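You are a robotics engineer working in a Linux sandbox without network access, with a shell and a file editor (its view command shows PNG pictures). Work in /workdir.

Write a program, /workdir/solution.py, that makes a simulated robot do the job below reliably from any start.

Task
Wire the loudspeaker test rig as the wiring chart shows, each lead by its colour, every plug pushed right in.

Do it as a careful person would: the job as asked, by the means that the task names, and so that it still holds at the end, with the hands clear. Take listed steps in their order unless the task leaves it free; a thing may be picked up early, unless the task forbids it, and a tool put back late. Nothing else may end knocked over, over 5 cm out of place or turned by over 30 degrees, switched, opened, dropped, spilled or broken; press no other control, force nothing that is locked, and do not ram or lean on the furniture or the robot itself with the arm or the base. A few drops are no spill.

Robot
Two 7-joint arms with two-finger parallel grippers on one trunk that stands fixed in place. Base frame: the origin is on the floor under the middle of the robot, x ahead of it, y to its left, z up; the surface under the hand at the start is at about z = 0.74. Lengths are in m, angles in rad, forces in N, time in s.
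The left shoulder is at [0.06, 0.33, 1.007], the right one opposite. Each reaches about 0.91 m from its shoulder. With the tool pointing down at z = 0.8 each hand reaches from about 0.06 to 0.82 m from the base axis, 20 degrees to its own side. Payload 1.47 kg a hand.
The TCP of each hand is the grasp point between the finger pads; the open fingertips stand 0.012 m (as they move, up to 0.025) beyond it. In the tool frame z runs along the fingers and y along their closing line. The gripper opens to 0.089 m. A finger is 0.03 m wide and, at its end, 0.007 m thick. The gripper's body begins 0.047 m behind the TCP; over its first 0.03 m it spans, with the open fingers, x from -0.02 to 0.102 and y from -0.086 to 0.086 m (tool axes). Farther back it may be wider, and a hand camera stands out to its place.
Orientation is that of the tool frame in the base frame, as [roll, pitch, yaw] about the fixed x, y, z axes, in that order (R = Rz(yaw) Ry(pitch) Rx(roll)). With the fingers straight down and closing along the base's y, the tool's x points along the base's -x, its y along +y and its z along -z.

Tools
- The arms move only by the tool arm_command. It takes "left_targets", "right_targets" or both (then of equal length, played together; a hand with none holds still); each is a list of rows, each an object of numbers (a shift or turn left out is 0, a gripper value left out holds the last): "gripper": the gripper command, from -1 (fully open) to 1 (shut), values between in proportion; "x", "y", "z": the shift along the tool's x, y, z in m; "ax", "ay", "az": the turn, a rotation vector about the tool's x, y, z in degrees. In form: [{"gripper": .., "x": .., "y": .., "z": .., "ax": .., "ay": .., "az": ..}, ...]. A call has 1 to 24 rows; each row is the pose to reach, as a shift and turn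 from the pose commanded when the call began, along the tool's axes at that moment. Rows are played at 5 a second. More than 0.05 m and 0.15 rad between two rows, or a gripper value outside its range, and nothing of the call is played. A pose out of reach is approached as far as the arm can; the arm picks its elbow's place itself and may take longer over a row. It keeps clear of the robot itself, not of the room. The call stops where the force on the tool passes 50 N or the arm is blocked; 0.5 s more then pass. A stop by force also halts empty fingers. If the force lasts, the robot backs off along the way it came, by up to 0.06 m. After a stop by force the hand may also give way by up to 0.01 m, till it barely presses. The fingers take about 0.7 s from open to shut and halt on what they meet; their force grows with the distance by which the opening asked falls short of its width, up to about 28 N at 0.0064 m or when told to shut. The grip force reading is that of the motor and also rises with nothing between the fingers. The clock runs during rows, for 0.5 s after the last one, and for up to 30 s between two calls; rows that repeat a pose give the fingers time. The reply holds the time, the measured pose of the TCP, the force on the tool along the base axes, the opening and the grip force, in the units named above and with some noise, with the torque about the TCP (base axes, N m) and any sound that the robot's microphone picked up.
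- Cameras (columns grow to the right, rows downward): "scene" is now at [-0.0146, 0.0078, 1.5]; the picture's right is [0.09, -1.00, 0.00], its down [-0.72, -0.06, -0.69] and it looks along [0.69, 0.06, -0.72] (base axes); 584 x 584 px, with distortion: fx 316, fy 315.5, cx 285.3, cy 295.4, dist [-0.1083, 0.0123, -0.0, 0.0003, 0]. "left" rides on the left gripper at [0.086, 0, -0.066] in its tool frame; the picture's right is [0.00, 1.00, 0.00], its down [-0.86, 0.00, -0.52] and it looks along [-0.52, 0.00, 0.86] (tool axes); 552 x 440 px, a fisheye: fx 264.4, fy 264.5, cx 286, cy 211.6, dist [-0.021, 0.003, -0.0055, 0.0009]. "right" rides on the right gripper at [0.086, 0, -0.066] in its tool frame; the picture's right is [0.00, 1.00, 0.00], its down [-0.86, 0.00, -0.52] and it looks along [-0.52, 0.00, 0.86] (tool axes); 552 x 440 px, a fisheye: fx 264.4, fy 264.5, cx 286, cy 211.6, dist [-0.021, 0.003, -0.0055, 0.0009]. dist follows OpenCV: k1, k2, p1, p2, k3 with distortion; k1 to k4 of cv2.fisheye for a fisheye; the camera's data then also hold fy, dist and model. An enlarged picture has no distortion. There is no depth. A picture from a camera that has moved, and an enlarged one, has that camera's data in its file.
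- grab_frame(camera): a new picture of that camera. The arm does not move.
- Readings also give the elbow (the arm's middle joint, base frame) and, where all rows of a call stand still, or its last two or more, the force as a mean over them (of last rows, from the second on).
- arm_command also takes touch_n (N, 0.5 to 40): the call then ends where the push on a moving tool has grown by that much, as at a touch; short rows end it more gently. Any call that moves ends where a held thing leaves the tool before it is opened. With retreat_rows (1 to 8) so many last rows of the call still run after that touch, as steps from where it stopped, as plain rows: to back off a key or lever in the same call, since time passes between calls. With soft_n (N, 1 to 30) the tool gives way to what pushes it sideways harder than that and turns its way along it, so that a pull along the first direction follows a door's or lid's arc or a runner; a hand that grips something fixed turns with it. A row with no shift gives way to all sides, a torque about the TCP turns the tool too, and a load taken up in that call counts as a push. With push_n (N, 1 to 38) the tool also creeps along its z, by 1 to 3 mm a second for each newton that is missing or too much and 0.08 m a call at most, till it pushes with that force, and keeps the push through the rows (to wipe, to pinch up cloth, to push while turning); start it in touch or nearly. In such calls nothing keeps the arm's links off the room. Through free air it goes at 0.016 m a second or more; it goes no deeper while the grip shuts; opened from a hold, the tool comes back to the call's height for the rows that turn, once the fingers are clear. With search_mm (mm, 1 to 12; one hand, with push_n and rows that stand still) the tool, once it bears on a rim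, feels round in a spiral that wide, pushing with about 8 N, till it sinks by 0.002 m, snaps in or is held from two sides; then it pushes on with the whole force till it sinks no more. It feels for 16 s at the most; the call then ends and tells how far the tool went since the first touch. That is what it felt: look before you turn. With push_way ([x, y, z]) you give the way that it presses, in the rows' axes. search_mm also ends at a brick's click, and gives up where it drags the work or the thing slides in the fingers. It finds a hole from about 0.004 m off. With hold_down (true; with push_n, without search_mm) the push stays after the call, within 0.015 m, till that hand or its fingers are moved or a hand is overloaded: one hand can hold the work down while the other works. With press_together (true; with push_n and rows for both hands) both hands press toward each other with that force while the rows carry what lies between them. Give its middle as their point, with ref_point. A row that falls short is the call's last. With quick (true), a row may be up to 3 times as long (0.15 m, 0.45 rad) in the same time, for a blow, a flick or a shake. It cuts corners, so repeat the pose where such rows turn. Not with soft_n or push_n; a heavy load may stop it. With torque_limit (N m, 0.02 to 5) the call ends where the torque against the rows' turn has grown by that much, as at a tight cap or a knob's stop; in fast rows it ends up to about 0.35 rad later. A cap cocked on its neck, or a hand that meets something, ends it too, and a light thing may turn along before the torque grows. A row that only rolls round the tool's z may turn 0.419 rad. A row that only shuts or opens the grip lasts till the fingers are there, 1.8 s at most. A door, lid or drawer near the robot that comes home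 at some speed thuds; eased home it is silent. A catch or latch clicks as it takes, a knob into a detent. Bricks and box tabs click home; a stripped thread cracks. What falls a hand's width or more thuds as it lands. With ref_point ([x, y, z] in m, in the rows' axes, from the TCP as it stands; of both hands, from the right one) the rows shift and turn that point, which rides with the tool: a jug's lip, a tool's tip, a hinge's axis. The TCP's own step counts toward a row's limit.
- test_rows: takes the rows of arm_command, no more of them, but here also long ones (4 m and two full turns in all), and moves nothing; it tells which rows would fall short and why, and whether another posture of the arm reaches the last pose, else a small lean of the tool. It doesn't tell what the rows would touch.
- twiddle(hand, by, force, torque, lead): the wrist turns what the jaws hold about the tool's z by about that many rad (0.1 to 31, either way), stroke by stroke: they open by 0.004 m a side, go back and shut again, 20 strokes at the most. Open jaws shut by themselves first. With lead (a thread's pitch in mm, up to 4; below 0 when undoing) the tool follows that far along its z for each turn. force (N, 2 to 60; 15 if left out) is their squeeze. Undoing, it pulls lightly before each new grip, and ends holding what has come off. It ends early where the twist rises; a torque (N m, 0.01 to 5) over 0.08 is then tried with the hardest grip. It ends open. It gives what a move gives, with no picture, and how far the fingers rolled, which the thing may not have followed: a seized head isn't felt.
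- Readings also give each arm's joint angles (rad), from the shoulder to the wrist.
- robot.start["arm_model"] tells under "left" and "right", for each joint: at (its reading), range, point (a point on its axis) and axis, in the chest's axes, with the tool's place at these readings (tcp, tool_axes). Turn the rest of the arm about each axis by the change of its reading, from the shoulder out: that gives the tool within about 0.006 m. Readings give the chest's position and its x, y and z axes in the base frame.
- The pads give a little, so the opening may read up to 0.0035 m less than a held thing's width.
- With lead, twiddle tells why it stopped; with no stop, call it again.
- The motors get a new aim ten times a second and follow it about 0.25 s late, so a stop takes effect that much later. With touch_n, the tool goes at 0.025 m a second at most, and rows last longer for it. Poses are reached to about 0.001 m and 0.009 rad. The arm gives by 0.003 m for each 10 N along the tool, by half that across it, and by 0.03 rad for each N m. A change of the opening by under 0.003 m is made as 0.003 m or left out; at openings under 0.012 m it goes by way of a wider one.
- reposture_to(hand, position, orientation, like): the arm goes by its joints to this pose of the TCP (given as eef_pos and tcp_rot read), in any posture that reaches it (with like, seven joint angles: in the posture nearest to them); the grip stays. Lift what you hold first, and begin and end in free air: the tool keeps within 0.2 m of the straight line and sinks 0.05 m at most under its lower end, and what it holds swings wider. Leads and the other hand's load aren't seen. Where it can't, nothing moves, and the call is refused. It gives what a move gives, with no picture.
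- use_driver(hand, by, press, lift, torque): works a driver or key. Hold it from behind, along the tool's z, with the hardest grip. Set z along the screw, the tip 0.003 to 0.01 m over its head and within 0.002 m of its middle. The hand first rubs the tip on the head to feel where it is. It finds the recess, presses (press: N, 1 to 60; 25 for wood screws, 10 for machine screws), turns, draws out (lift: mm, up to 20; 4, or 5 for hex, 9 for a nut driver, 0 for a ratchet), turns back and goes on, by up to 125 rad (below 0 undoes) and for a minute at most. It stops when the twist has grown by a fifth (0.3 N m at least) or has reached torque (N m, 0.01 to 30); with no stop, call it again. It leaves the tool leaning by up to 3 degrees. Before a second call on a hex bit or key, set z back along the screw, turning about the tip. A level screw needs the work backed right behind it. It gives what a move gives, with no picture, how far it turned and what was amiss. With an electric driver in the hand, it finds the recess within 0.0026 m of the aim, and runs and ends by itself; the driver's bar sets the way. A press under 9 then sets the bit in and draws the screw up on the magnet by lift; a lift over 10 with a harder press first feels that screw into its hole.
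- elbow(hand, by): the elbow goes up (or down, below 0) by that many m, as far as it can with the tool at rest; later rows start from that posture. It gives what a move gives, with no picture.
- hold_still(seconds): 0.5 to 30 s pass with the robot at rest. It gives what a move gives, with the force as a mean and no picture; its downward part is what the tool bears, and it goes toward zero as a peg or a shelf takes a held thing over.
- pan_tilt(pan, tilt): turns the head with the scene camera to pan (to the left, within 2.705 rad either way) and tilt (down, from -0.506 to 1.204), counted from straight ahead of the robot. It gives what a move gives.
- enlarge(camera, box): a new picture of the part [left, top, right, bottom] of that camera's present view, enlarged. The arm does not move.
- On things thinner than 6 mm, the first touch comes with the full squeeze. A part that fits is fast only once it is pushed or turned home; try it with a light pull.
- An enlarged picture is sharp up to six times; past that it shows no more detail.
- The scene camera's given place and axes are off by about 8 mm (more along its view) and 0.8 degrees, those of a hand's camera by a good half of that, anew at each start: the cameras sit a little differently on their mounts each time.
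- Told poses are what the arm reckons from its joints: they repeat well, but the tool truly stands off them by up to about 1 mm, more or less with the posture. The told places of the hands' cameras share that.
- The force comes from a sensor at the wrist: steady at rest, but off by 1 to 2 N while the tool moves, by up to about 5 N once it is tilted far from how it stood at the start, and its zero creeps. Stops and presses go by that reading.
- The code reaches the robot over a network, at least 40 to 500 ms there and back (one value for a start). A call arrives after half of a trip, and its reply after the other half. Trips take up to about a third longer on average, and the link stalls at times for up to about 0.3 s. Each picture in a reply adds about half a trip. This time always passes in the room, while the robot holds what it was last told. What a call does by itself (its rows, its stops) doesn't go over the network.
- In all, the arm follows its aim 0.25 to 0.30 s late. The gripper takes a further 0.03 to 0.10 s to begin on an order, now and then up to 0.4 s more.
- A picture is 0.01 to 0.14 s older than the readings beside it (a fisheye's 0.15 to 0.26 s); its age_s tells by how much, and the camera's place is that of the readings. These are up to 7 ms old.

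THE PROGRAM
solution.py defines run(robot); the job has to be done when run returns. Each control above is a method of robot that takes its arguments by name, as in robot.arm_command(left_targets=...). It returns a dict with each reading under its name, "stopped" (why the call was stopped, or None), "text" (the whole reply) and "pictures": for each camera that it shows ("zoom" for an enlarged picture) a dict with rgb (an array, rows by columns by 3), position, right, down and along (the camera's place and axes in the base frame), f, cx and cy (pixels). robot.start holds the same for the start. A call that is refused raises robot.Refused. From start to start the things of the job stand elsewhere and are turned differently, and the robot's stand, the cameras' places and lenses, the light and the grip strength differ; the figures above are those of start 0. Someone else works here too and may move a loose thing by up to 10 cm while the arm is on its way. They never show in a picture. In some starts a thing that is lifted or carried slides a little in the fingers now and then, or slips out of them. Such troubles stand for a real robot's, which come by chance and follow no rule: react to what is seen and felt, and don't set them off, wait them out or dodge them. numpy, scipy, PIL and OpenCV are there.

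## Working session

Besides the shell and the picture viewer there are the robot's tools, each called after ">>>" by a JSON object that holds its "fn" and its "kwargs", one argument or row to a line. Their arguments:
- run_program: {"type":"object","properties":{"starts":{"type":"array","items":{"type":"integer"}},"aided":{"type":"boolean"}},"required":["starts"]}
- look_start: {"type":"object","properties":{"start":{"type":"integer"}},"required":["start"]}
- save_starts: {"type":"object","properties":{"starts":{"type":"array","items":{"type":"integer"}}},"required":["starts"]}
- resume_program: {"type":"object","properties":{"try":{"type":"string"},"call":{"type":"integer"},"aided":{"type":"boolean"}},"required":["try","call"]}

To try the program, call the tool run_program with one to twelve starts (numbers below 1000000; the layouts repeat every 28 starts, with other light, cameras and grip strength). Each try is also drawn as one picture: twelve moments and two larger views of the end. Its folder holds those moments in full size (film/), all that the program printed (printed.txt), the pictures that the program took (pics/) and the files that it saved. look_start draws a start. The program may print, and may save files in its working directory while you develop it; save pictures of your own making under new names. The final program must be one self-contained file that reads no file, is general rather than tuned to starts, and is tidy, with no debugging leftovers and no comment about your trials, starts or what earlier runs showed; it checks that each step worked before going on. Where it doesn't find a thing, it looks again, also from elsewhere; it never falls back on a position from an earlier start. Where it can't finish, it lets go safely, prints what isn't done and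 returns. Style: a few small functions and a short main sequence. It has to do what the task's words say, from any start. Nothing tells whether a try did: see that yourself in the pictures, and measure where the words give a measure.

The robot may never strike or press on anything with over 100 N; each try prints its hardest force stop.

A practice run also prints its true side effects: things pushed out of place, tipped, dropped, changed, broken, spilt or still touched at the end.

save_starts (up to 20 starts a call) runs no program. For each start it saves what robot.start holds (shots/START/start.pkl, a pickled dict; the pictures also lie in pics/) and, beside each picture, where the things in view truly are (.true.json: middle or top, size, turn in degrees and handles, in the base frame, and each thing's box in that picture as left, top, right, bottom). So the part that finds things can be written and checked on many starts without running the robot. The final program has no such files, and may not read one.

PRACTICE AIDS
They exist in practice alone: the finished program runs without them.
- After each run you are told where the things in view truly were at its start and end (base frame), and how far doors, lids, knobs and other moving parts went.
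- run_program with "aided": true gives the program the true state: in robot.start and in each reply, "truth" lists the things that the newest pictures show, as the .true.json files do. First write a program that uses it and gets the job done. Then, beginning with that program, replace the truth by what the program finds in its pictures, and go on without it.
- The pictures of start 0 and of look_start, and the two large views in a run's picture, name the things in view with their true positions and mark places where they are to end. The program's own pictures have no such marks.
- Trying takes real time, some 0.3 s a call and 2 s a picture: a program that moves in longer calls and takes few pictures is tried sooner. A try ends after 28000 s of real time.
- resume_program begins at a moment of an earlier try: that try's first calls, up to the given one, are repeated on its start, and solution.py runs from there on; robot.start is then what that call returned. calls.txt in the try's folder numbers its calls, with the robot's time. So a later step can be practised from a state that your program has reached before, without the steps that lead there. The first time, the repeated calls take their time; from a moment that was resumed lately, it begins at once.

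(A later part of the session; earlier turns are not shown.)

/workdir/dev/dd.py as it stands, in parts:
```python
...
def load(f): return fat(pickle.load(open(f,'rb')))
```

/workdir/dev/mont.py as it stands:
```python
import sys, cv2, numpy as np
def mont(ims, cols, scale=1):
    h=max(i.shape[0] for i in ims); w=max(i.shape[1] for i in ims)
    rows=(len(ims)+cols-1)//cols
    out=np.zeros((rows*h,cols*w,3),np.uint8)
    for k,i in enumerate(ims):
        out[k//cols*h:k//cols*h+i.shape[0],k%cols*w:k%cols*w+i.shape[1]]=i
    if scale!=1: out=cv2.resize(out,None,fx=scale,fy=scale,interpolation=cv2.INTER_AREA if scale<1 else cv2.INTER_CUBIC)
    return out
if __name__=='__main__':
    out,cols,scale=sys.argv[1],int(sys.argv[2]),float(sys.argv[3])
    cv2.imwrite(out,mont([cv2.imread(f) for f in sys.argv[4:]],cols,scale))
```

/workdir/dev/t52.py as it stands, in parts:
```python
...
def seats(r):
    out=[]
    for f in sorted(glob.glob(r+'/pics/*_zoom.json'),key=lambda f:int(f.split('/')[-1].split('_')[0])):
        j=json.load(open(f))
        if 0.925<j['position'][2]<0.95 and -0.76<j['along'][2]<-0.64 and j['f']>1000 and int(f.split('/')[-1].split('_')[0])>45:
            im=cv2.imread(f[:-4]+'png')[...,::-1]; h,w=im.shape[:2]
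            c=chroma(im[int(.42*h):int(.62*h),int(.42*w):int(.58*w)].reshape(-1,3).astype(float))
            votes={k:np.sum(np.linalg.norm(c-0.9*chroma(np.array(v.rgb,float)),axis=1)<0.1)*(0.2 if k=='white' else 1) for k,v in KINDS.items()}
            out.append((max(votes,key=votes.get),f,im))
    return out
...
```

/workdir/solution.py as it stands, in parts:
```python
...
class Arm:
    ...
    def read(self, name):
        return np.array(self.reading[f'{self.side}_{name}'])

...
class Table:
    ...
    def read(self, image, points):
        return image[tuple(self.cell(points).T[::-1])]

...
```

View /workdir/view/a.png

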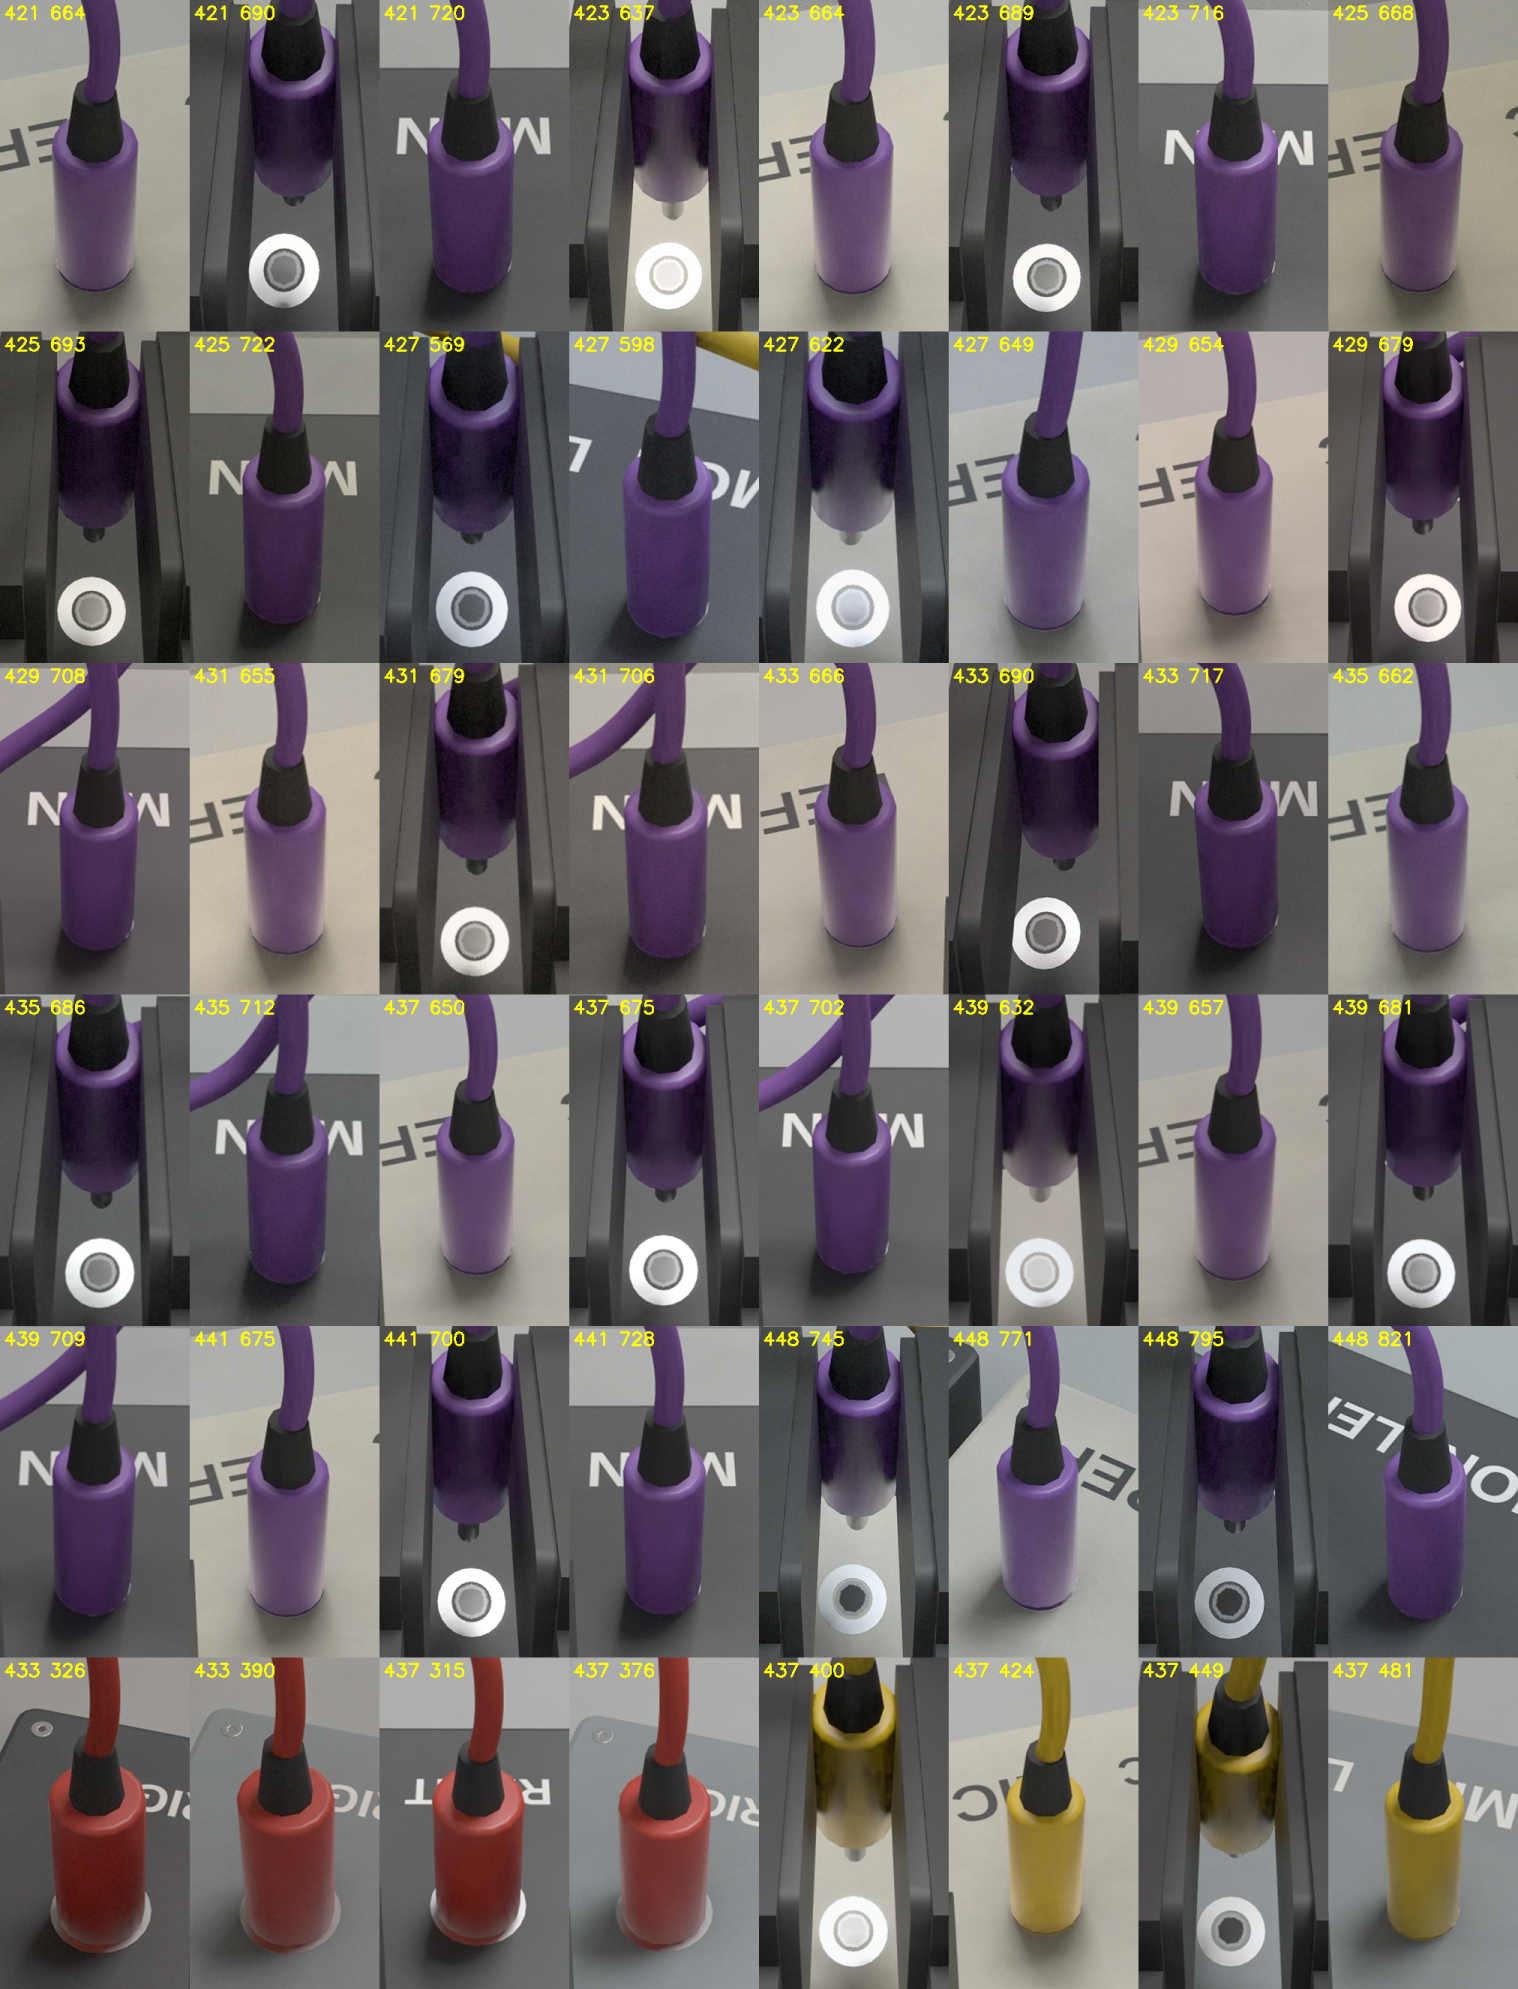

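>>> {"fn": "run_program", "kwargs": {
  "starts": [422,424,426,428,430,432,434,436],
  "aided": false
}}

```text
start 422: the program ran to its end; ended at 934 s after 666 calls; force stops 0; side effects: none; picture: runs/090_start422/film.png
truly, at the start (base frame, m): green lead middle [0.569, 0.122, 0.743]; green plug middle [0.376, 0.116, 0.746], turned -91.0 degrees; green plug middle [0.761, 0.131, 0.746], turned 94.0 degrees; white lead middle [0.501, 0.141, 0.743]; white plug middle [0.308, 0.134, 0.746], turned -91.0 degrees; white plug middle [0.693, 0.149, 0.746], turned 94.0 degrees; red lead middle [0.558, 0.189, 0.743]; red plug middle [0.357, 0.191, 0.747], turned -94.0 degrees; red plug middle [0.759, 0.187, 0.747], turned 92.0 degrees; yellow lead middle [0.523, 0.225, 0.743]; yellow plug middle [0.33, 0.225, 0.746], turned 102.0 degrees; yellow plug middle [0.716, 0.225, 0.746], turned 95.0 degrees; blue lead middle [0.561, 0.26, 0.743]; blue plug middle [0.36, 0.259, 0.747], turned -93.0 degrees; blue plug middle [0.762, 0.261, 0.747], turned 93.0 degrees; purple lead middle [0.517, 0.299, 0.743]
truly, at the end (base frame, m): green lead middle [0.434, -0.024, 0.87]; green plug middle [0.33, 0.017, 0.798], turned -106.0 degrees; green plug middle [0.528, 0.017, 0.798], turned 135.0 degrees; white lead middle [0.354, -0.03, 0.874]; white plug middle [0.296, 0.017, 0.798], turned -108.0 degrees; white plug middle [0.395, 0.017, 0.798], turned 110.0 degrees; red lead middle [0.698, -0.019, 0.886]; red plug middle [0.63, 0.017, 0.79], turned -78.0 degrees; red plug middle [0.763, 0.017, 0.79], turned 79.0 degrees; yellow lead middle [0.565, 0.001, 0.863]; yellow plug middle [0.429, 0.017, 0.798], turned -105.0 degrees; yellow plug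 middle [0.695, 0.017, 0.798], turned 112.0 degrees; blue lead middle [0.674, -0.007, 0.892]; blue plug middle [0.596, 0.017, 0.79], turned -92.0 degrees; blue plug middle [0.729, 0.017, 0.79], turned 117.0 degrees; purple lead middle [0.492, -0.008, 0.891]
All plugs are in.

start 424: the program ran to its end; ended at 972 s after 659 calls; force stops 0; side effects: none; picture: runs/090_start424/film.png
truly, at the start (base frame, m): green lead middle [0.579, 0.124, 0.743]; green plug middle [0.387, 0.116, 0.746], turned -90.0 degrees; green plug middle [0.772, 0.134, 0.746], turned 95.0 degrees; white lead middle [0.523, 0.165, 0.743]; white plug middle [0.33, 0.165, 0.746], turned -93.0 degrees; white plug middle [0.716, 0.166, 0.746], turned 92.0 degrees; red lead middle [0.547, 0.195, 0.743]; red plug middle [0.346, 0.195, 0.747], turned -93.0 degrees; red plug middle [0.748, 0.196, 0.747], turned 92.0 degrees; yellow lead middle [0.523, 0.225, 0.743]; yellow plug middle [0.33, 0.225, 0.746], turned 102.0 degrees; yellow plug middle [0.716, 0.225, 0.746], turned 96.0 degrees; blue lead middle [0.547, 0.255, 0.743]; blue plug middle [0.346, 0.255, 0.747], turned -94.0 degrees; blue plug middle [0.748, 0.255, 0.747], turned 93.0 degrees; purple lead middle [0.523, 0.285, 0.743]
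truly, at the end (base frame, m): green lead middle [0.429, -0.03, 0.858]; green plug middle [0.33, 0.017, 0.798], turned -117.0 degrees; green plug middle [0.528, 0.017, 0.798], turned 86.0 degrees; white lead middle [0.354, -0.019, 0.887]; white plug middle [0.296, 0.017, 0.798], turned -105.0 degrees; white plug middle [0.395, 0.017, 0.798], turned 120.0 degrees; red lead middle [0.698, -0.021, 0.884]; red plug middle [0.63, 0.017, 0.79], turned -75.0 degrees; red plug middle [0.763, 0.017, 0.79], turned 81.0 degrees; yellow lead middle [0.565, -0.003, 0.861]; yellow plug middle [0.429, 0.017, 0.798], turned -102.0 degrees; yellow plug middle [0.695, 0.017, 0.798], turned 112.0 degrees; blue lead middle [0.675, -0.01, 0.891]; blue plug middle [0.596, 0.017, 0.79], turned -87.0 degrees; blue plug middle [0.729, 0.017, 0.79], turned 117.0 degrees; purple lead middle [0.545, 0.014, 0.86]
All plugs are in.

start 426: the program ran to its end; ended at 1112 s after 665 calls; force stops 0; side effects: none; picture: runs/090_start426/film.png
truly, at the start (base frame, m): green lead middle [0.582, 0.116, 0.743]; green plug middle [0.389, 0.117, 0.746], turned -93.0 degrees; green plug middle [0.775, 0.116, 0.746], turned 92.0 degrees; white lead middle [0.539, 0.151, 0.743]; white plug middle [0.346, 0.149, 0.746], turned -92.0 degrees; white plug middle [0.732, 0.155, 0.746], turned 93.0 degrees; red lead middle [0.521, 0.19, 0.743]; red plug middle [0.32, 0.188, 0.747], turned -92.0 degrees; red plug middle [0.722, 0.193, 0.747], turned 93.0 degrees; yellow lead middle [0.541, 0.224, 0.743]; yellow plug middle [0.348, 0.224, 0.746], turned 102.0 degrees; yellow plug middle [0.734, 0.225, 0.746], turned 96.0 degrees; blue lead middle [0.584, 0.271, 0.743]; blue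 plug middle [0.383, 0.263, 0.747], turned -92.0 degrees; blue plug middle [0.784, 0.282, 0.747], turned 95.0 degrees; purple lead middle [0.478, 0.291, 0.743]
truly, at the end (base frame, m): green lead middle [0.424, -0.025, 0.866]; green plug middle [0.33, 0.017, 0.798], turned -114.0 degrees; green plug middle [0.528, 0.017, 0.798], turned 55.0 degrees; white lead middle [0.354, -0.019, 0.887]; white plug middle [0.296, 0.017, 0.798], turned -104.0 degrees; white plug middle [0.395, 0.017, 0.798], turned 119.0 degrees; red lead middle [0.696, -0.02, 0.885]; red plug middle [0.63, 0.017, 0.79], turned -76.0 degrees; red plug middle [0.763, 0.017, 0.79], turned 60.0 degrees; yellow lead middle [0.564, -0.003, 0.863]; yellow plug middle [0.429, 0.017, 0.798], turned -106.0 degrees; yellow plug middle [0.695, 0.017, 0.798], turned 126.0 degrees; blue lead middle [0.649, -0.017, 0.886]; blue plug middle [0.596, 0.017, 0.79], turned -139.0 degrees; blue plug middle [0.729, 0.017, 0.79], turned 107.0 degrees; purple lead middle [0.532, -0.012, 0.886]
All plugs are in.

start 428: the program ran to its end; ended at 910 s after 674 calls; force stops 0; side effects: none; picture: runs/090_start428/film.png
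truly, at the start (base frame, m): green lead middle [0.473, 0.072, 0.743]; green plug middle [0.28, 0.062, 0.746], turned -90.0 degrees; green plug middle [0.665, 0.083, 0.746], turned 95.0 degrees; white lead middle [0.523, 0.114, 0.743]; white plug middle [0.33, 0.114, 0.746], turned 90.0 degrees; white plug middle [0.716, 0.115, 0.746], turned -91.0 degrees; red lead middle [0.538, 0.148, 0.743]; red plug middle [0.337, 0.15, 0.747], turned -92.0 degrees; red plug middle [0.739, 0.146, 0.747], turned 91.0 degrees; yellow lead middle [0.461, 0.186, 0.744]; yellow plug middle [0.268, 0.192, 0.746], turned 89.0 degrees; yellow plug middle [0.653, 0.173, 0.746], turned -94.0 degrees; blue lead middle [0.553, 0.185, 0.743]; blue plug middle [0.367, 0.12, 0.751], turned -114.0 degrees; blue plug middle [0.751, 0.19, 0.747], turned 89.0 degrees; purple lead middle [0.455, 0.224, 0.743]
truly, at the end (base frame, m): green lead middle [0.427, -0.082, 0.849]; green plug middle [0.33, -0.033, 0.798], turned -122.0 degrees; green plug middle [0.528, -0.033, 0.798], turned 67.0 degrees; white lead middle [0.355, -0.079, 0.875]; white plug middle [0.296, -0.033, 0.798], turned -116.0 degrees; white plug middle [0.395, -0.033, 0.798], turned 117.0 degrees; red lead middle [0.703, -0.06, 0.893]; red plug middle [0.63, -0.033, 0.79], turned -73.0 degrees; red plug middle [0.763, -0.033, 0.79], turned 81.0 degrees; yellow lead middle [0.566, -0.05, 0.865]; yellow plug middle [0.429, -0.033, 0.798], turned -94.0 degrees; yellow plug middle [0.695, -0.033, 0.798], turned 151.0 degrees; blue lead middle [0.643, -0.068, 0.884]; blue plug middle [0.596, -0.033, 0.79], turned -137.0 degrees; blue plug middle [0.729, -0.033, 0.79], turned 105.0 degrees; purple lead middle [0.551, -0.038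, 0.848]
All plugs are in.

start 430: the program ran to its end; ended at 965 s after 660 calls; force stops 0; side effects: none; picture: runs/090_start430/film.png
truly, at the start (base frame, m): green lead middle [0.525, 0.181, 0.743]; green plug middle [0.332, 0.186, 0.746], turned -94.0 degrees; green plug middle [0.718, 0.177, 0.746], turned 91.0 degrees; white lead middle [0.523, 0.214, 0.743]; white plug middle [0.33, 0.215, 0.746], turned -93.0 degrees; white plug middle [0.716, 0.215, 0.746], turned 92.0 degrees; red lead middle [0.547, 0.245, 0.743]; red plug middle [0.346, 0.245, 0.747], turned -93.0 degrees; red plug middle [0.748, 0.245, 0.747], turned 92.0 degrees; yellow lead middle [0.523, 0.275, 0.743]; yellow plug middle [0.33, 0.275, 0.746], turned 102.0 degrees; yellow plug middle [0.716, 0.275, 0.746], turned 95.0 degrees; blue lead middle [0.547, 0.305, 0.743]; blue plug middle [0.346, 0.305, 0.747], turned -94.0 degrees; blue plug middle [0.748, 0.305, 0.747], turned 93.0 degrees; purple lead middle [0.543, 0.339, 0.743]
truly, at the end (base frame, m): green lead middle [0.423, 0.04, 0.884]; green plug middle [0.33, 0.067, 0.798], turned -136.0 degrees; green plug middle [0.528, 0.067, 0.798], turned 62.0 degrees; white lead middle [0.356, 0.034, 0.889]; white plug middle [0.296, 0.067, 0.798], turned -103.0 degrees; white plug middle [0.395, 0.067, 0.798], turned 132.0 degrees; red lead middle [0.696, 0.029, 0.884]; red plug middle [0.63, 0.067, 0.79], turned -90.0 degrees; red plug middle [0.763, 0.067, 0.79], turned 71.0 degrees; yellow lead middle [0.565, 0.049, 0.865]; yellow plug middle [0.429, 0.067, 0.798], turned -104.0 degrees; yellow plug middle [0.695, 0.067, 0.798], turned 146.0 degrees; blue lead middle [0.678, 0.039, 0.888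]; blue plug middle [0.596, 0.067, 0.79], turned -95.0 degrees; blue plug middle [0.729, 0.067, 0.79], turned 120.0 degrees; purple lead middle [0.552, 0.064, 0.848]
All plugs are in.

start 432: the program ran to its end; ended at 1109 s after 676 calls; force stops 0; side effects: none; picture: runs/090_start432/film.png
truly, at the start (base frame, m): green lead middle [0.607, 0.081, 0.743]; green plug middle [0.414, 0.081, 0.746], turned -92.0 degrees; green plug middle [0.8, 0.084, 0.746], turned 92.0 degrees; white lead middle [0.524, 0.096, 0.743]; white plug middle [0.331, 0.088, 0.746], turned -90.0 degrees; white plug middle [0.717, 0.106, 0.746], turned 95.0 degrees; red lead middle [0.6, 0.14, 0.743]; red plug middle [0.399, 0.132, 0.747], turned -91.0 degrees; red plug middle [0.801, 0.149, 0.747], turned 95.0 degrees; yellow lead middle [0.523, 0.175, 0.743]; yellow plug middle [0.33, 0.175, 0.746], turned 102.0 degrees; yellow plug middle [0.716, 0.175, 0.746], turned 95.0 degrees; blue lead middle [0.481, 0.215, 0.743]; blue plug middle [0.28, 0.223, 0.747], turned -95.0 degrees; blue plug middle [0.682, 0.208, 0.747], turned 90.0 degrees; purple lead middle [0.637, 0.251, 0.743]
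truly, at the end (base frame, m): green lead middle [0.434, -0.074, 0.872]; green plug middle [0.33, -0.033, 0.798], turned -108.0 degrees; green plug middle [0.528, -0.033, 0.798], turned 130.0 degrees; white lead middle [0.349, -0.084, 0.869]; white plug middle [0.296, -0.033, 0.798], turned -120.0 degrees; white plug middle [0.395, -0.033, 0.798], turned 104.0 degrees; red lead middle [0.701, -0.069, 0.887]; red plug middle [0.63, -0.033, 0.79], turned -90.0 degrees; red plug middle [0.763, -0.033, 0.79], turned 87.0 degrees; yellow lead middle [0.564, -0.051, 0.861]; yellow plug middle [0.429, -0.033, 0.798], turned -102.0 degrees; yellow plug middle [0.695, -0.033, 0.798], turned 108.0 degrees; blue lead middle [0.676, -0.056, 0.892]; blue plug middle [0.596, -0.033, 0.79], turned -93.0 degrees; blue plug middle [0.729, -0.033, 0.79], turned 130.0 degrees; purple lead middle [0.553, -0.038, 0.848]
All plugs are in.

start 434: the program ran to its end; ended at 1071 s after 707 calls; force stops 0; side effects: none; picture: runs/090_start434/film.png
truly, at the start (base frame, m): green lead middle [0.478, 0.114, 0.743]; green plug middle [0.285, 0.113, 0.746], turned -92.0 degrees; green plug middle [0.671, 0.116, 0.746], turned 92.0 degrees; white lead middle [0.49, 0.15, 0.743]; white plug middle [0.297, 0.15, 0.746], turned -92.0 degrees; white plug middle [0.683, 0.152, 0.746], turned 92.0 degrees; red lead middle [0.564, 0.182, 0.743]; red plug middle [0.363, 0.188, 0.747], turned -95.0 degrees; red plug middle [0.764, 0.177, 0.747], turned 91.0 degrees; yellow lead middle [0.523, 0.225, 0.743]; yellow plug middle [0.33, 0.225, 0.746], turned 102.0 degrees; yellow plug middle [0.716, 0.225, 0.746], turned 95.0 degrees; blue lead middle [0.547, 0.255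, 0.743]; blue plug middle [0.346, 0.255, 0.747], turned -94.0 degrees; blue plug middle [0.748, 0.255, 0.747], turned 93.0 degrees; purple lead middle [0.523, 0.285, 0.743]
truly, at the end (base frame, m): green lead middle [0.415, -0.014, 0.876]; green plug middle [0.33, 0.017, 0.798], turned 162.0 degrees; green plug middle [0.528, 0.017, 0.798], turned 93.0 degrees; white lead middle [0.355, -0.019, 0.887]; white plug middle [0.296, 0.017, 0.798], turned -103.0 degrees; white plug middle [0.395, 0.017, 0.798], turned 125.0 degrees; red lead middle [0.7, -0.017, 0.889]; red plug middle [0.63, 0.017, 0.79], turned -92.0 degrees; red plug middle [0.763, 0.017, 0.79], turned 73.0 degrees; yellow lead middle [0.564, 0.008, 0.854]; yellow plug middle [0.429, 0.017, 0.798], turned -102.0 degrees; yellow plug middle [0.695, 0.017, 0.798], turned 110.0 degrees; blue lead middle [0.673, -0.009, 0.892]; blue plug middle [0.596, 0.017, 0.79], turned -91.0 degrees; blue plug middle [0.729, 0.017, 0.79], turned 117.0 degrees; purple lead middle [0.531, -0.01, 0.89]
All plugs are in.

start 436: the program ran to its end; ended at 1036 s after 658 calls; force stops 0; side effects: none; picture: runs/090_start436/film.png
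truly, at the start (base frame, m): green lead middle [0.548, 0.121, 0.743]; green plug middle [0.355, 0.128, 0.746], turned -94.0 degrees; green plug middle [0.741, 0.117, 0.746], turned 90.0 degrees; white lead middle [0.529, 0.16, 0.743]; white plug middle [0.336, 0.16, 0.746], turned -93.0 degrees; white plug middle [0.722, 0.16, 0.746], turned 92.0 degrees; red lead middle [0.547, 0.195, 0.743]; red plug middle [0.346, 0.195, 0.747], turned -93.0 degrees; red plug middle [0.748, 0.195, 0.747], turned 92.0 degrees; yellow lead middle [0.523, 0.225, 0.743]; yellow plug middle [0.33, 0.225, 0.746], turned 102.0 degrees; yellow plug middle [0.716, 0.225, 0.746], turned 95.0 degrees; blue lead middle [0.547, 0.255, 0.743]; blue plug middle [0.346, 0.255, 0.747], turned -94.0 degrees; blue plug middle [0.748, 0.255, 0.747], turned 93.0 degrees; purple lead middle [0.523, 0.285, 0.743]
truly, at the end (base frame, m): green lead middle [0.42, -0.017, 0.875]; green plug middle [0.33, 0.017, 0.798], turned -172.0 degrees; green plug middle [0.528, 0.017, 0.798], turned 92.0 degrees; white lead middle [0.356, -0.019, 0.886]; white plug middle [0.296, 0.017, 0.798], turned -101.0 degrees; white plug middle [0.395, 0.017, 0.798], turned 130.0 degrees; red lead middle [0.698, -0.019, 0.886]; red plug middle [0.63, 0.017, 0.79], turned -78.0 degrees; red plug middle [0.763, 0.017, 0.79], turned 81.0 degrees; yellow lead middle [0.564, 0.001, 0.862]; yellow plug middle [0.429, 0.017, 0.798], turned -103.0 degrees; yellow plug middle [0.695, 0.017, 0.798], turned 113.0 degrees; blue lead middle [0.672, -0.007, 0.893]; blue plug middle [0.596, 0.017, 0.79], turned -91.0 degrees; blue plug middle [0.729, 0.017, 0.79], turned 117.0 degrees; purple lead middle [0.527, -0.008, 0.894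]
All plugs are in.
```

```bash
md5sum /workdir/solution.py
```

```text
cf0347c1f1b1a713b18d383d16a7303f  /workdir/solution.py
```

>>> {"fn": "run_program", "kwargs": {
  "starts": [438,440,442,443,444,445,446,447],
  "aided": false
}}

```text
start 438: the program ran to its end; ended at 971 s after 662 calls; force stops 0; side effects: none; picture: runs/091_start438/film.png
truly, at the start (base frame, m): green lead middle [0.502, -0.246, 0.743]; green plug middle [0.368, -0.107, 0.746], turned -138.0 degrees; green plug middle [0.637, -0.384, 0.746], turned 46.0 degrees; white lead middle [0.521, -0.218, 0.743]; white plug middle [0.385, -0.081, 0.746], turned -138.0 degrees; white plug middle [0.658, -0.354, 0.746], turned 47.0 degrees; red lead middle [0.56, -0.214, 0.743]; red plug middle [0.418, -0.071, 0.747], turned -138.0 degrees; red plug middle [0.702, -0.356, 0.747], turned 47.0 degrees; yellow lead middle [0.548, -0.159, 0.743]; yellow plug middle [0.411, -0.023, 0.746], turned 58.0 degrees; yellow plug middle [0.685, -0.295, 0.746], turned 52.0 degrees; blue lead middle [0.602, -0.171, 0.743]; blue plug middle [0.46, -0.029, 0.747], turned -139.0 degrees; blue plug middle [0.745, -0.313, 0.747], turned 48.0 degrees; purple lead middle [0.606, -0.133, 0.743]
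truly, at the end (base frame, m): green lead middle [0.335, -0.261, 0.89]; green plug middle [0.281, -0.186, 0.798], turned -119.0 degrees; green plug middle [0.421, -0.326, 0.798], turned -45.0 degrees; white lead middle [0.299, -0.228, 0.891]; white plug middle [0.257, -0.162, 0.798], turned -120.0 degrees; white plug middle [0.327, -0.232, 0.798], turned 113.0 degrees; red lead middle [0.515, -0.481, 0.878]; red plug middle [0.493, -0.398, 0.79], turned -120.0 degrees; red plug middle [0.587, -0.492, 0.79], turned 20.0 degrees; yellow lead middle [0.437, -0.363, 0.867]; yellow plug middle [0.351, -0.256, 0.798], turned -119.0 degrees; yellow plug middle [0.539, -0.444, 0.798], turned 100.0 degrees; blue lead middle [0.515, -0.451, 0.889]; blue plug middle [0.469, -0.374, 0.79], turned -121.0 degrees; blue plug middle [0.563, -0.468, 0.79], turned 65.0 degrees; purple lead middle [0.415, -0.34, 0.895]
All plugs are in.

start 440: the program ran to its end; ended at 1131 s after 660 calls; force stops 0; side effects: none; picture: runs/091_start440/film.png
truly, at the start (base frame, m): green lead middle [0.605, 0.221, 0.743]; green plug middle [0.416, 0.183, 0.748], turned -78.0 degrees; green plug middle [0.796, 0.251, 0.746], turned 98.0 degrees; white lead middle [0.513, 0.248, 0.743]; white plug middle [0.321, 0.242, 0.746], turned -89.0 degrees; white plug middle [0.707, 0.255, 0.746], turned 92.0 degrees; red lead middle [0.547, 0.292, 0.743]; red plug middle [0.346, 0.293, 0.747], turned -93.0 degrees; red plug middle [0.748, 0.291, 0.747], turned 92.0 degrees; yellow lead middle [0.523, 0.325, 0.743]; yellow plug middle [0.33, 0.325, 0.746], turned 102.0 degrees; yellow plug middle [0.716, 0.325, 0.746], turned 95.0 degrees; blue lead middle [0.547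, 0.355, 0.743]; blue plug middle [0.346, 0.355, 0.747], turned -94.0 degrees; blue plug middle [0.748, 0.355, 0.747], turned 93.0 degrees; purple lead middle [0.536, 0.39, 0.743]
truly, at the end (base frame, m): green lead middle [0.426, 0.096, 0.888]; green plug middle [0.33, 0.117, 0.798], turned -76.0 degrees; green plug middle [0.528, 0.117, 0.798], turned 68.0 degrees; white lead middle [0.35, 0.069, 0.874]; white plug middle [0.296, 0.117, 0.798], turned -125.0 degrees; white plug middle [0.395, 0.117, 0.798], turned 93.0 degrees; red lead middle [0.696, 0.078, 0.883]; red plug middle [0.63, 0.117, 0.79], turned -91.0 degrees; yellow lead middle [0.565, 0.101, 0.866]; yellow plug middle [0.429, 0.117, 0.798], turned -105.0 degrees; yellow plug middle [0.695, 0.117, 0.798], turned 141.0 degrees; blue lead middle [0.685, 0.092, 0.886]; blue plug middle [0.596, 0.117, 0.79], turned -92.0 degrees; blue plug middle [0.729, 0.117, 0.79], turned 117.0 degrees; purple lead middle [0.553, 0.114, 0.848]; purple plug middle [0.463, 0.117, 0.798], turned -105.0 degrees
All plugs are in.

start 442: the program ran to its end; ended at 922 s after 688 calls; force stops 0; side effects: none; picture: runs/091_start442/film.png
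truly, at the start (base frame, m): green lead middle [0.562, 0.065, 0.743]; green plug middle [0.373, 0.036, 0.748], turned -74.0 degrees; green plug middle [0.755, 0.064, 0.746], turned 87.0 degrees; white lead middle [0.46, 0.092, 0.743]; white plug middle [0.268, 0.085, 0.746], turned -87.0 degrees; white plug middle [0.653, 0.099, 0.746], turned 94.0 degrees; red lead middle [0.58, 0.151, 0.743]; red plug middle [0.378, 0.148, 0.747], turned -92.0 degrees; red plug middle [0.78, 0.154, 0.747], turned 93.0 degrees; yellow lead middle [0.489, 0.174, 0.743]; yellow plug middle [0.296, 0.174, 0.746], turned 103.0 degrees; yellow plug middle [0.682, 0.174, 0.746], turned 97.0 degrees; blue lead middle [0.547, 0.205, 0.743]; blue plug middle [0.346, 0.205, 0.747], turned -94.0 degrees; blue plug middle [0.748, 0.205, 0.747], turned 93.0 degrees; purple lead middle [0.52, 0.235, 0.743]
truly, at the end (base frame, m): green lead middle [0.456, -0.038, 0.843]; green plug middle [0.33, -0.033, 0.798], turned 89.0 degrees; green plug middle [0.528, -0.033, 0.798], turned 84.0 degrees; white lead middle [0.357, -0.09, 0.854]; white plug middle [0.296, -0.033, 0.798], turned -124.0 degrees; white plug middle [0.395, -0.033, 0.798], turned 83.0 degrees; red lead middle [0.685, -0.084, 0.866]; red plug middle [0.63, -0.033, 0.79], turned -151.0 degrees; red plug middle [0.763, -0.033, 0.79], turned 121.0 degrees; yellow lead middle [0.566, -0.051, 0.86]; yellow plug middle [0.429, -0.033, 0.798], turned -103.0 degrees; yellow plug middle [0.695, -0.033, 0.798], turned 137.0 degrees; blue lead middle [0.691, -0.056, 0.882]; blue plug middle [0.596, -0.033, 0.79], turned -93.0 degrees; blue plug middle [0.729, -0.033, 0.79], turned 115.0 degrees; purple lead middle [0.555, -0.035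, 0.846]
All plugs are in.

start 443: the program ran to its end; ended at 936 s after 655 calls; force stops 0; side effects: none; picture: runs/091_start443/film.png
truly, at the start (base frame, m): green lead middle [0.529, 0.151, 0.746]; green plug middle [0.34, 0.186, 0.746], turned -97.0 degrees; green plug middle [0.721, 0.144, 0.746], turned 92.0 degrees; white lead middle [0.618, 0.148, 0.744]; white plug middle [0.43, 0.159, 0.746], turned 70.0 degrees; white plug middle [0.807, 0.178, 0.746], turned -84.0 degrees; red lead middle [0.597, 0.248, 0.743]; red plug middle [0.396, 0.235, 0.747], turned -89.0 degrees; red plug middle [0.797, 0.261, 0.747], turned 96.0 degrees; yellow lead middle [0.523, 0.275, 0.743]; yellow plug middle [0.33, 0.275, 0.746], turned 102.0 degrees; yellow plug middle [0.716, 0.275, 0.746], turned 96.0 degrees; blue lead middle [0.547, 0.305, 0.743]; blue plug middle [0.346, 0.305, 0.747], turned -94.0 degrees; blue plug middle [0.748, 0.305, 0.747], turned 93.0 degrees; purple lead middle [0.523, 0.335, 0.743]
truly, at the end (base frame, m): green lead middle [0.426, 0.022, 0.863]; green plug middle [0.33, 0.067, 0.798], turned -167.0 degrees; green plug middle [0.528, 0.067, 0.798], turned 126.0 degrees; white lead middle [0.353, 0.031, 0.887]; white plug middle [0.296, 0.067, 0.798], turned -96.0 degrees; white plug middle [0.395, 0.067, 0.798], turned 111.0 degrees; red lead middle [0.705, 0.037, 0.89]; red plug middle [0.63, 0.067, 0.79], turned -91.0 degrees; red plug middle [0.763, 0.067, 0.79], turned 113.0 degrees; yellow lead middle [0.565, 0.047, 0.862]; yellow plug middle [0.429, 0.067, 0.798], turned -105.0 degrees; yellow plug middle [0.695, 0.067, 0.798], turned 124.0 degrees; blue lead middle [0.676, 0.039, 0.889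]; blue plug middle [0.596, 0.067, 0.79], turned -93.0 degrees; blue plug middle [0.729, 0.067, 0.79], turned 117.0 degrees; purple lead middle [0.553, 0.063, 0.848]
All plugs are in.

start 444: the program ran to its end; ended at 948 s after 715 calls; force stops 0; side effects: none; picture: runs/091_start444/film.png
truly, at the start (base frame, m): green lead middle [0.591, 0.076, 0.743]; green plug middle [0.398, 0.078, 0.746], turned -94.0 degrees; green plug middle [0.784, 0.076, 0.746], turned 92.0 degrees; white lead middle [0.516, 0.089, 0.743]; white plug middle [0.323, 0.081, 0.746], turned -90.0 degrees; white plug middle [0.708, 0.098, 0.746], turned 95.0 degrees; red lead middle [0.516, 0.136, 0.743]; red plug middle [0.315, 0.137, 0.747], turned -93.0 degrees; red plug middle [0.717, 0.135, 0.747], turned 92.0 degrees; yellow lead middle [0.539, 0.173, 0.743]; yellow plug middle [0.346, 0.174, 0.746], turned 102.0 degrees; yellow plug middle [0.732, 0.174, 0.746], turned 96.0 degrees; blue lead middle [0.547, 0.205, 0.743]; blue plug middle [0.346, 0.205, 0.747], turned -94.0 degrees; blue plug middle [0.748, 0.205, 0.747], turned 93.0 degrees; purple lead middle [0.523, 0.235, 0.743]
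truly, at the end (base frame, m): green lead middle [0.431, -0.073, 0.873]; green plug middle [0.33, -0.033, 0.798], turned -120.0 degrees; green plug middle [0.528, -0.033, 0.798], turned 123.0 degrees; white lead middle [0.348, -0.086, 0.86]; white plug middle [0.296, -0.033, 0.798], turned -124.0 degrees; white plug middle [0.395, -0.033, 0.798], turned 65.0 degrees; red lead middle [0.694, -0.07, 0.886]; red plug middle [0.63, -0.033, 0.79], turned -73.0 degrees; red plug middle [0.763, -0.033, 0.79], turned 41.0 degrees; yellow lead middle [0.566, -0.043, 0.857]; yellow plug middle [0.429, -0.033, 0.798], turned -104.0 degrees; yellow plug middle [0.695, -0.033, 0.798], turned 113.0 degrees; blue lead middle [0.681, -0.056, 0.889]; blue plug middle [0.596, -0.033, 0.79], turned -92.0 degrees; blue plug middle [0.729, -0.033, 0.79], turned 147.0 degrees; purple lead middle [0.555, -0.036, 0.846]
All plugs are in.

start 445: the program ran to its end; ended at 833 s after 658 calls; force stops 0; side effects: none; picture: runs/091_start445/film.png
truly, at the start (base frame, m): green lead middle [0.555, 0.133, 0.743]; green plug middle [0.363, 0.131, 0.746], turned -92.0 degrees; green plug middle [0.748, 0.136, 0.746], turned 93.0 degrees; white lead middle [0.523, 0.164, 0.743]; white plug middle [0.33, 0.165, 0.746], turned -93.0 degrees; white plug middle [0.716, 0.165, 0.746], turned 92.0 degrees; red lead middle [0.547, 0.195, 0.743]; red plug middle [0.346, 0.195, 0.747], turned -93.0 degrees; red plug middle [0.748, 0.195, 0.747], turned 92.0 degrees; yellow lead middle [0.523, 0.225, 0.743]; yellow plug middle [0.33, 0.225, 0.746], turned 102.0 degrees; yellow plug middle [0.716, 0.225, 0.746], turned 95.0 degrees; blue lead middle [0.547, 0.255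, 0.743]; blue plug middle [0.346, 0.255, 0.747], turned -94.0 degrees; blue plug middle [0.748, 0.255, 0.747], turned 93.0 degrees; purple lead middle [0.523, 0.285, 0.743]
truly, at the end (base frame, m): green lead middle [0.431, -0.029, 0.861]; green plug middle [0.33, 0.017, 0.798], turned -121.0 degrees; green plug middle [0.528, 0.017, 0.798], turned 116.0 degrees; white lead middle [0.357, -0.018, 0.887]; white plug middle [0.296, 0.017, 0.798], turned -104.0 degrees; white plug middle [0.395, 0.017, 0.798], turned 122.0 degrees; red lead middle [0.698, -0.02, 0.885]; red plug middle [0.63, 0.017, 0.79], turned -70.0 degrees; red plug middle [0.763, 0.017, 0.79], turned 81.0 degrees; yellow lead middle [0.564, -0.003, 0.863]; yellow plug middle [0.429, 0.017, 0.798], turned -105.0 degrees; yellow plug middle [0.695, 0.017, 0.798], turned 113.0 degrees; blue lead middle [0.674, -0.011, 0.891]; blue plug middle [0.596, 0.017, 0.79], turned -92.0 degrees; blue plug middle [0.729, 0.017, 0.79], turned 117.0 degrees; purple lead middle [0.555, 0.01, 0.865]
All plugs are in.

start 446: the program ran to its end; ended at 1052 s after 664 calls; force stops 0; side effects: none; picture: runs/091_start446/film.png
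truly, at the start (base frame, m): green lead middle [0.587, 0.12, 0.743]; green plug middle [0.395, 0.11, 0.746], turned -90.0 degrees; green plug middle [0.78, 0.131, 0.746], turned 95.0 degrees; white lead middle [0.493, 0.139, 0.743]; white plug middle [0.301, 0.127, 0.746], turned -89.0 degrees; white plug middle [0.686, 0.151, 0.746], turned 96.0 degrees; red lead middle [0.547, 0.195, 0.743]; red plug middle [0.346, 0.195, 0.747], turned -93.0 degrees; red plug middle [0.748, 0.195, 0.747], turned 92.0 degrees; yellow lead middle [0.523, 0.225, 0.743]; yellow plug middle [0.33, 0.225, 0.746], turned 102.0 degrees; yellow plug middle [0.716, 0.225, 0.746], turned 95.0 degrees; blue lead middle [0.547, 0.258, 0.743]; blue plug middle [0.346, 0.255, 0.747], turned -92.0 degrees; blue plug middle [0.748, 0.261, 0.747], turned 94.0 degrees; purple lead middle [0.489, 0.289, 0.743]
truly, at the end (base frame, m): green lead middle [0.43, -0.021, 0.876]; green plug middle [0.33, 0.017, 0.798], turned -104.0 degrees; green plug middle [0.528, 0.017, 0.798], turned 102.0 degrees; white lead middle [0.354, -0.022, 0.885]; white plug middle [0.296, 0.017, 0.798], turned -107.0 degrees; white plug middle [0.395, 0.017, 0.798], turned 122.0 degrees; red lead middle [0.699, -0.016, 0.888]; red plug middle [0.63, 0.017, 0.79], turned -78.0 degrees; red plug middle [0.763, 0.017, 0.79], turned 81.0 degrees; yellow lead middle [0.565, 0.0, 0.866]; yellow plug middle [0.429, 0.017, 0.798], turned -99.0 degrees; yellow plug middle [0.695, 0.017, 0.798], turned 135.0 degrees; blue lead middle [0.677, -0.007, 0.891]; blue plug middle [0.596, 0.017, 0.79], turned -92.0 degrees; blue plug middle [0.729, 0.017, 0.79], turned 118.0 degrees; purple lead middle [0.553, 0.014, 0.847]
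All plugs are in.

start 447: the program ran to its end; ended at 853 s after 660 calls; force stops 0; side effects: none; picture: runs/091_start447/film.png
truly, at the start (base frame, m): green lead middle [0.616, 0.171, 0.743]; green plug middle [0.423, 0.176, 0.746], turned -94.0 degrees; green plug middle [0.809, 0.166, 0.746], turned 90.0 degrees; white lead middle [0.579, 0.208, 0.743]; white plug middle [0.386, 0.206, 0.746], turned -92.0 degrees; white plug middle [0.772, 0.211, 0.746], turned 93.0 degrees; red lead middle [0.547, 0.239, 0.743]; red plug middle [0.346, 0.239, 0.747], turned -93.0 degrees; red plug middle [0.748, 0.24, 0.747], turned 93.0 degrees; yellow lead middle [0.573, 0.275, 0.743]; yellow plug middle [0.38, 0.275, 0.746], turned 102.0 degrees; yellow plug middle [0.766, 0.275, 0.746], turned 95.0 degrees; blue lead middle [0.593, 0.315, 0.743]; blue plug middle [0.392, 0.31, 0.747], turned -91.0 degrees; blue plug middle [0.794, 0.322, 0.747], turned 94.0 degrees; purple lead middle [0.516, 0.338, 0.743]
truly, at the end (base frame, m): green lead middle [0.484, 0.025, 0.87]; green plug middle [0.38, 0.067, 0.798], turned -107.0 degrees; green plug middle [0.578, 0.067, 0.798], turned 148.0 degrees; white lead middle [0.405, 0.031, 0.887]; white plug middle [0.346, 0.067, 0.798], turned -106.0 degrees; white plug middle [0.445, 0.067, 0.798], turned 126.0 degrees; red lead middle [0.743, 0.029, 0.884]; red plug middle [0.68, 0.067, 0.79], turned -75.0 degrees; red plug middle [0.813, 0.067, 0.79], turned 62.0 degrees; yellow lead middle [0.614, 0.051, 0.864]; yellow plug middle [0.479, 0.067, 0.798], turned -98.0 degrees; yellow plug middle [0.745, 0.067, 0.798], turned 107.0 degrees; blue lead middle [0.73, 0.044, 0.89]; blue plug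 middle [0.646, 0.067, 0.79], turned -91.0 degrees; blue plug middle [0.779, 0.067, 0.79], turned 135.0 degrees; purple lead middle [0.604, 0.064, 0.847]
All plugs are in.
```

```bash
cd /workdir/dev; python3 - <<'E'
s=open('t52.py').read()
s=s.replace("out=[]\n    for f in","out=[]; last=0\n    for f in").replace("        j=json.load(open(f))\n","        j=json.load(open(f)); n=int(f.split('/')[-1].split('_')[0]); step,last=n-last,n\n").replace("if 0.925<","if step>17 and 0.925<")
open('t53.py','w').write(s)
E
python3 t53.py 9 0.68 '09[01]_*:purple' '091_start440:red'; cd ../runs; for r in 089_* 09[01]_*; do echo -n "${r#*start}: $(ls $r/pics/*zoom.png | wc -l)  "; done; echo; cat 089_*/printed.txt 09[01]_*/printed.txt | sort | uniq -c; md5sum ../solution.py 091_start447/solution.py
```

```text
090_start422 ggwwrryybbpp
090_start424 ggwwrryybbpp
090_start426 ggwwrryybbpp
090_start428 ggyybbwwrrpp
090_start430 ggwwrryybbpp
090_start432 wwggrryybbpp
090_start434 ggwwrryybbpp
090_start436 ggwwrryybbpp
091_start438 ggwwrryybbpp
091_start440 wwggrryybbpp
091_start442 wwggrryybbpp
091_start443 ggwwrryybbpp
091_start444 wwggrryybbpp
091_start445 ggwwrryybbpp
091_start446 ggwwrryybbpp
091_start447 ggwwrryybbpp
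091_start440 wwggrryybbpp
421: 93  423: 93  425: 93  427: 98  429: 93  431: 93  433: 93  435: 93  437: 93  439: 93  441: 93  448: 110  422: 93  424: 93  426: 93  428: 93  430: 93  432: 93  434: 98  436: 93  438: 99  440: 99  442: 99  443: 93  444: 98  445: 93  446: 93  447: 93  
     28 All plugs are in.
cf0347c1f1b1a713b18d383d16a7303f  ../solution.py
cf0347c1f1b1a713b18d383d16a7303f  091_start447/solution.py
```

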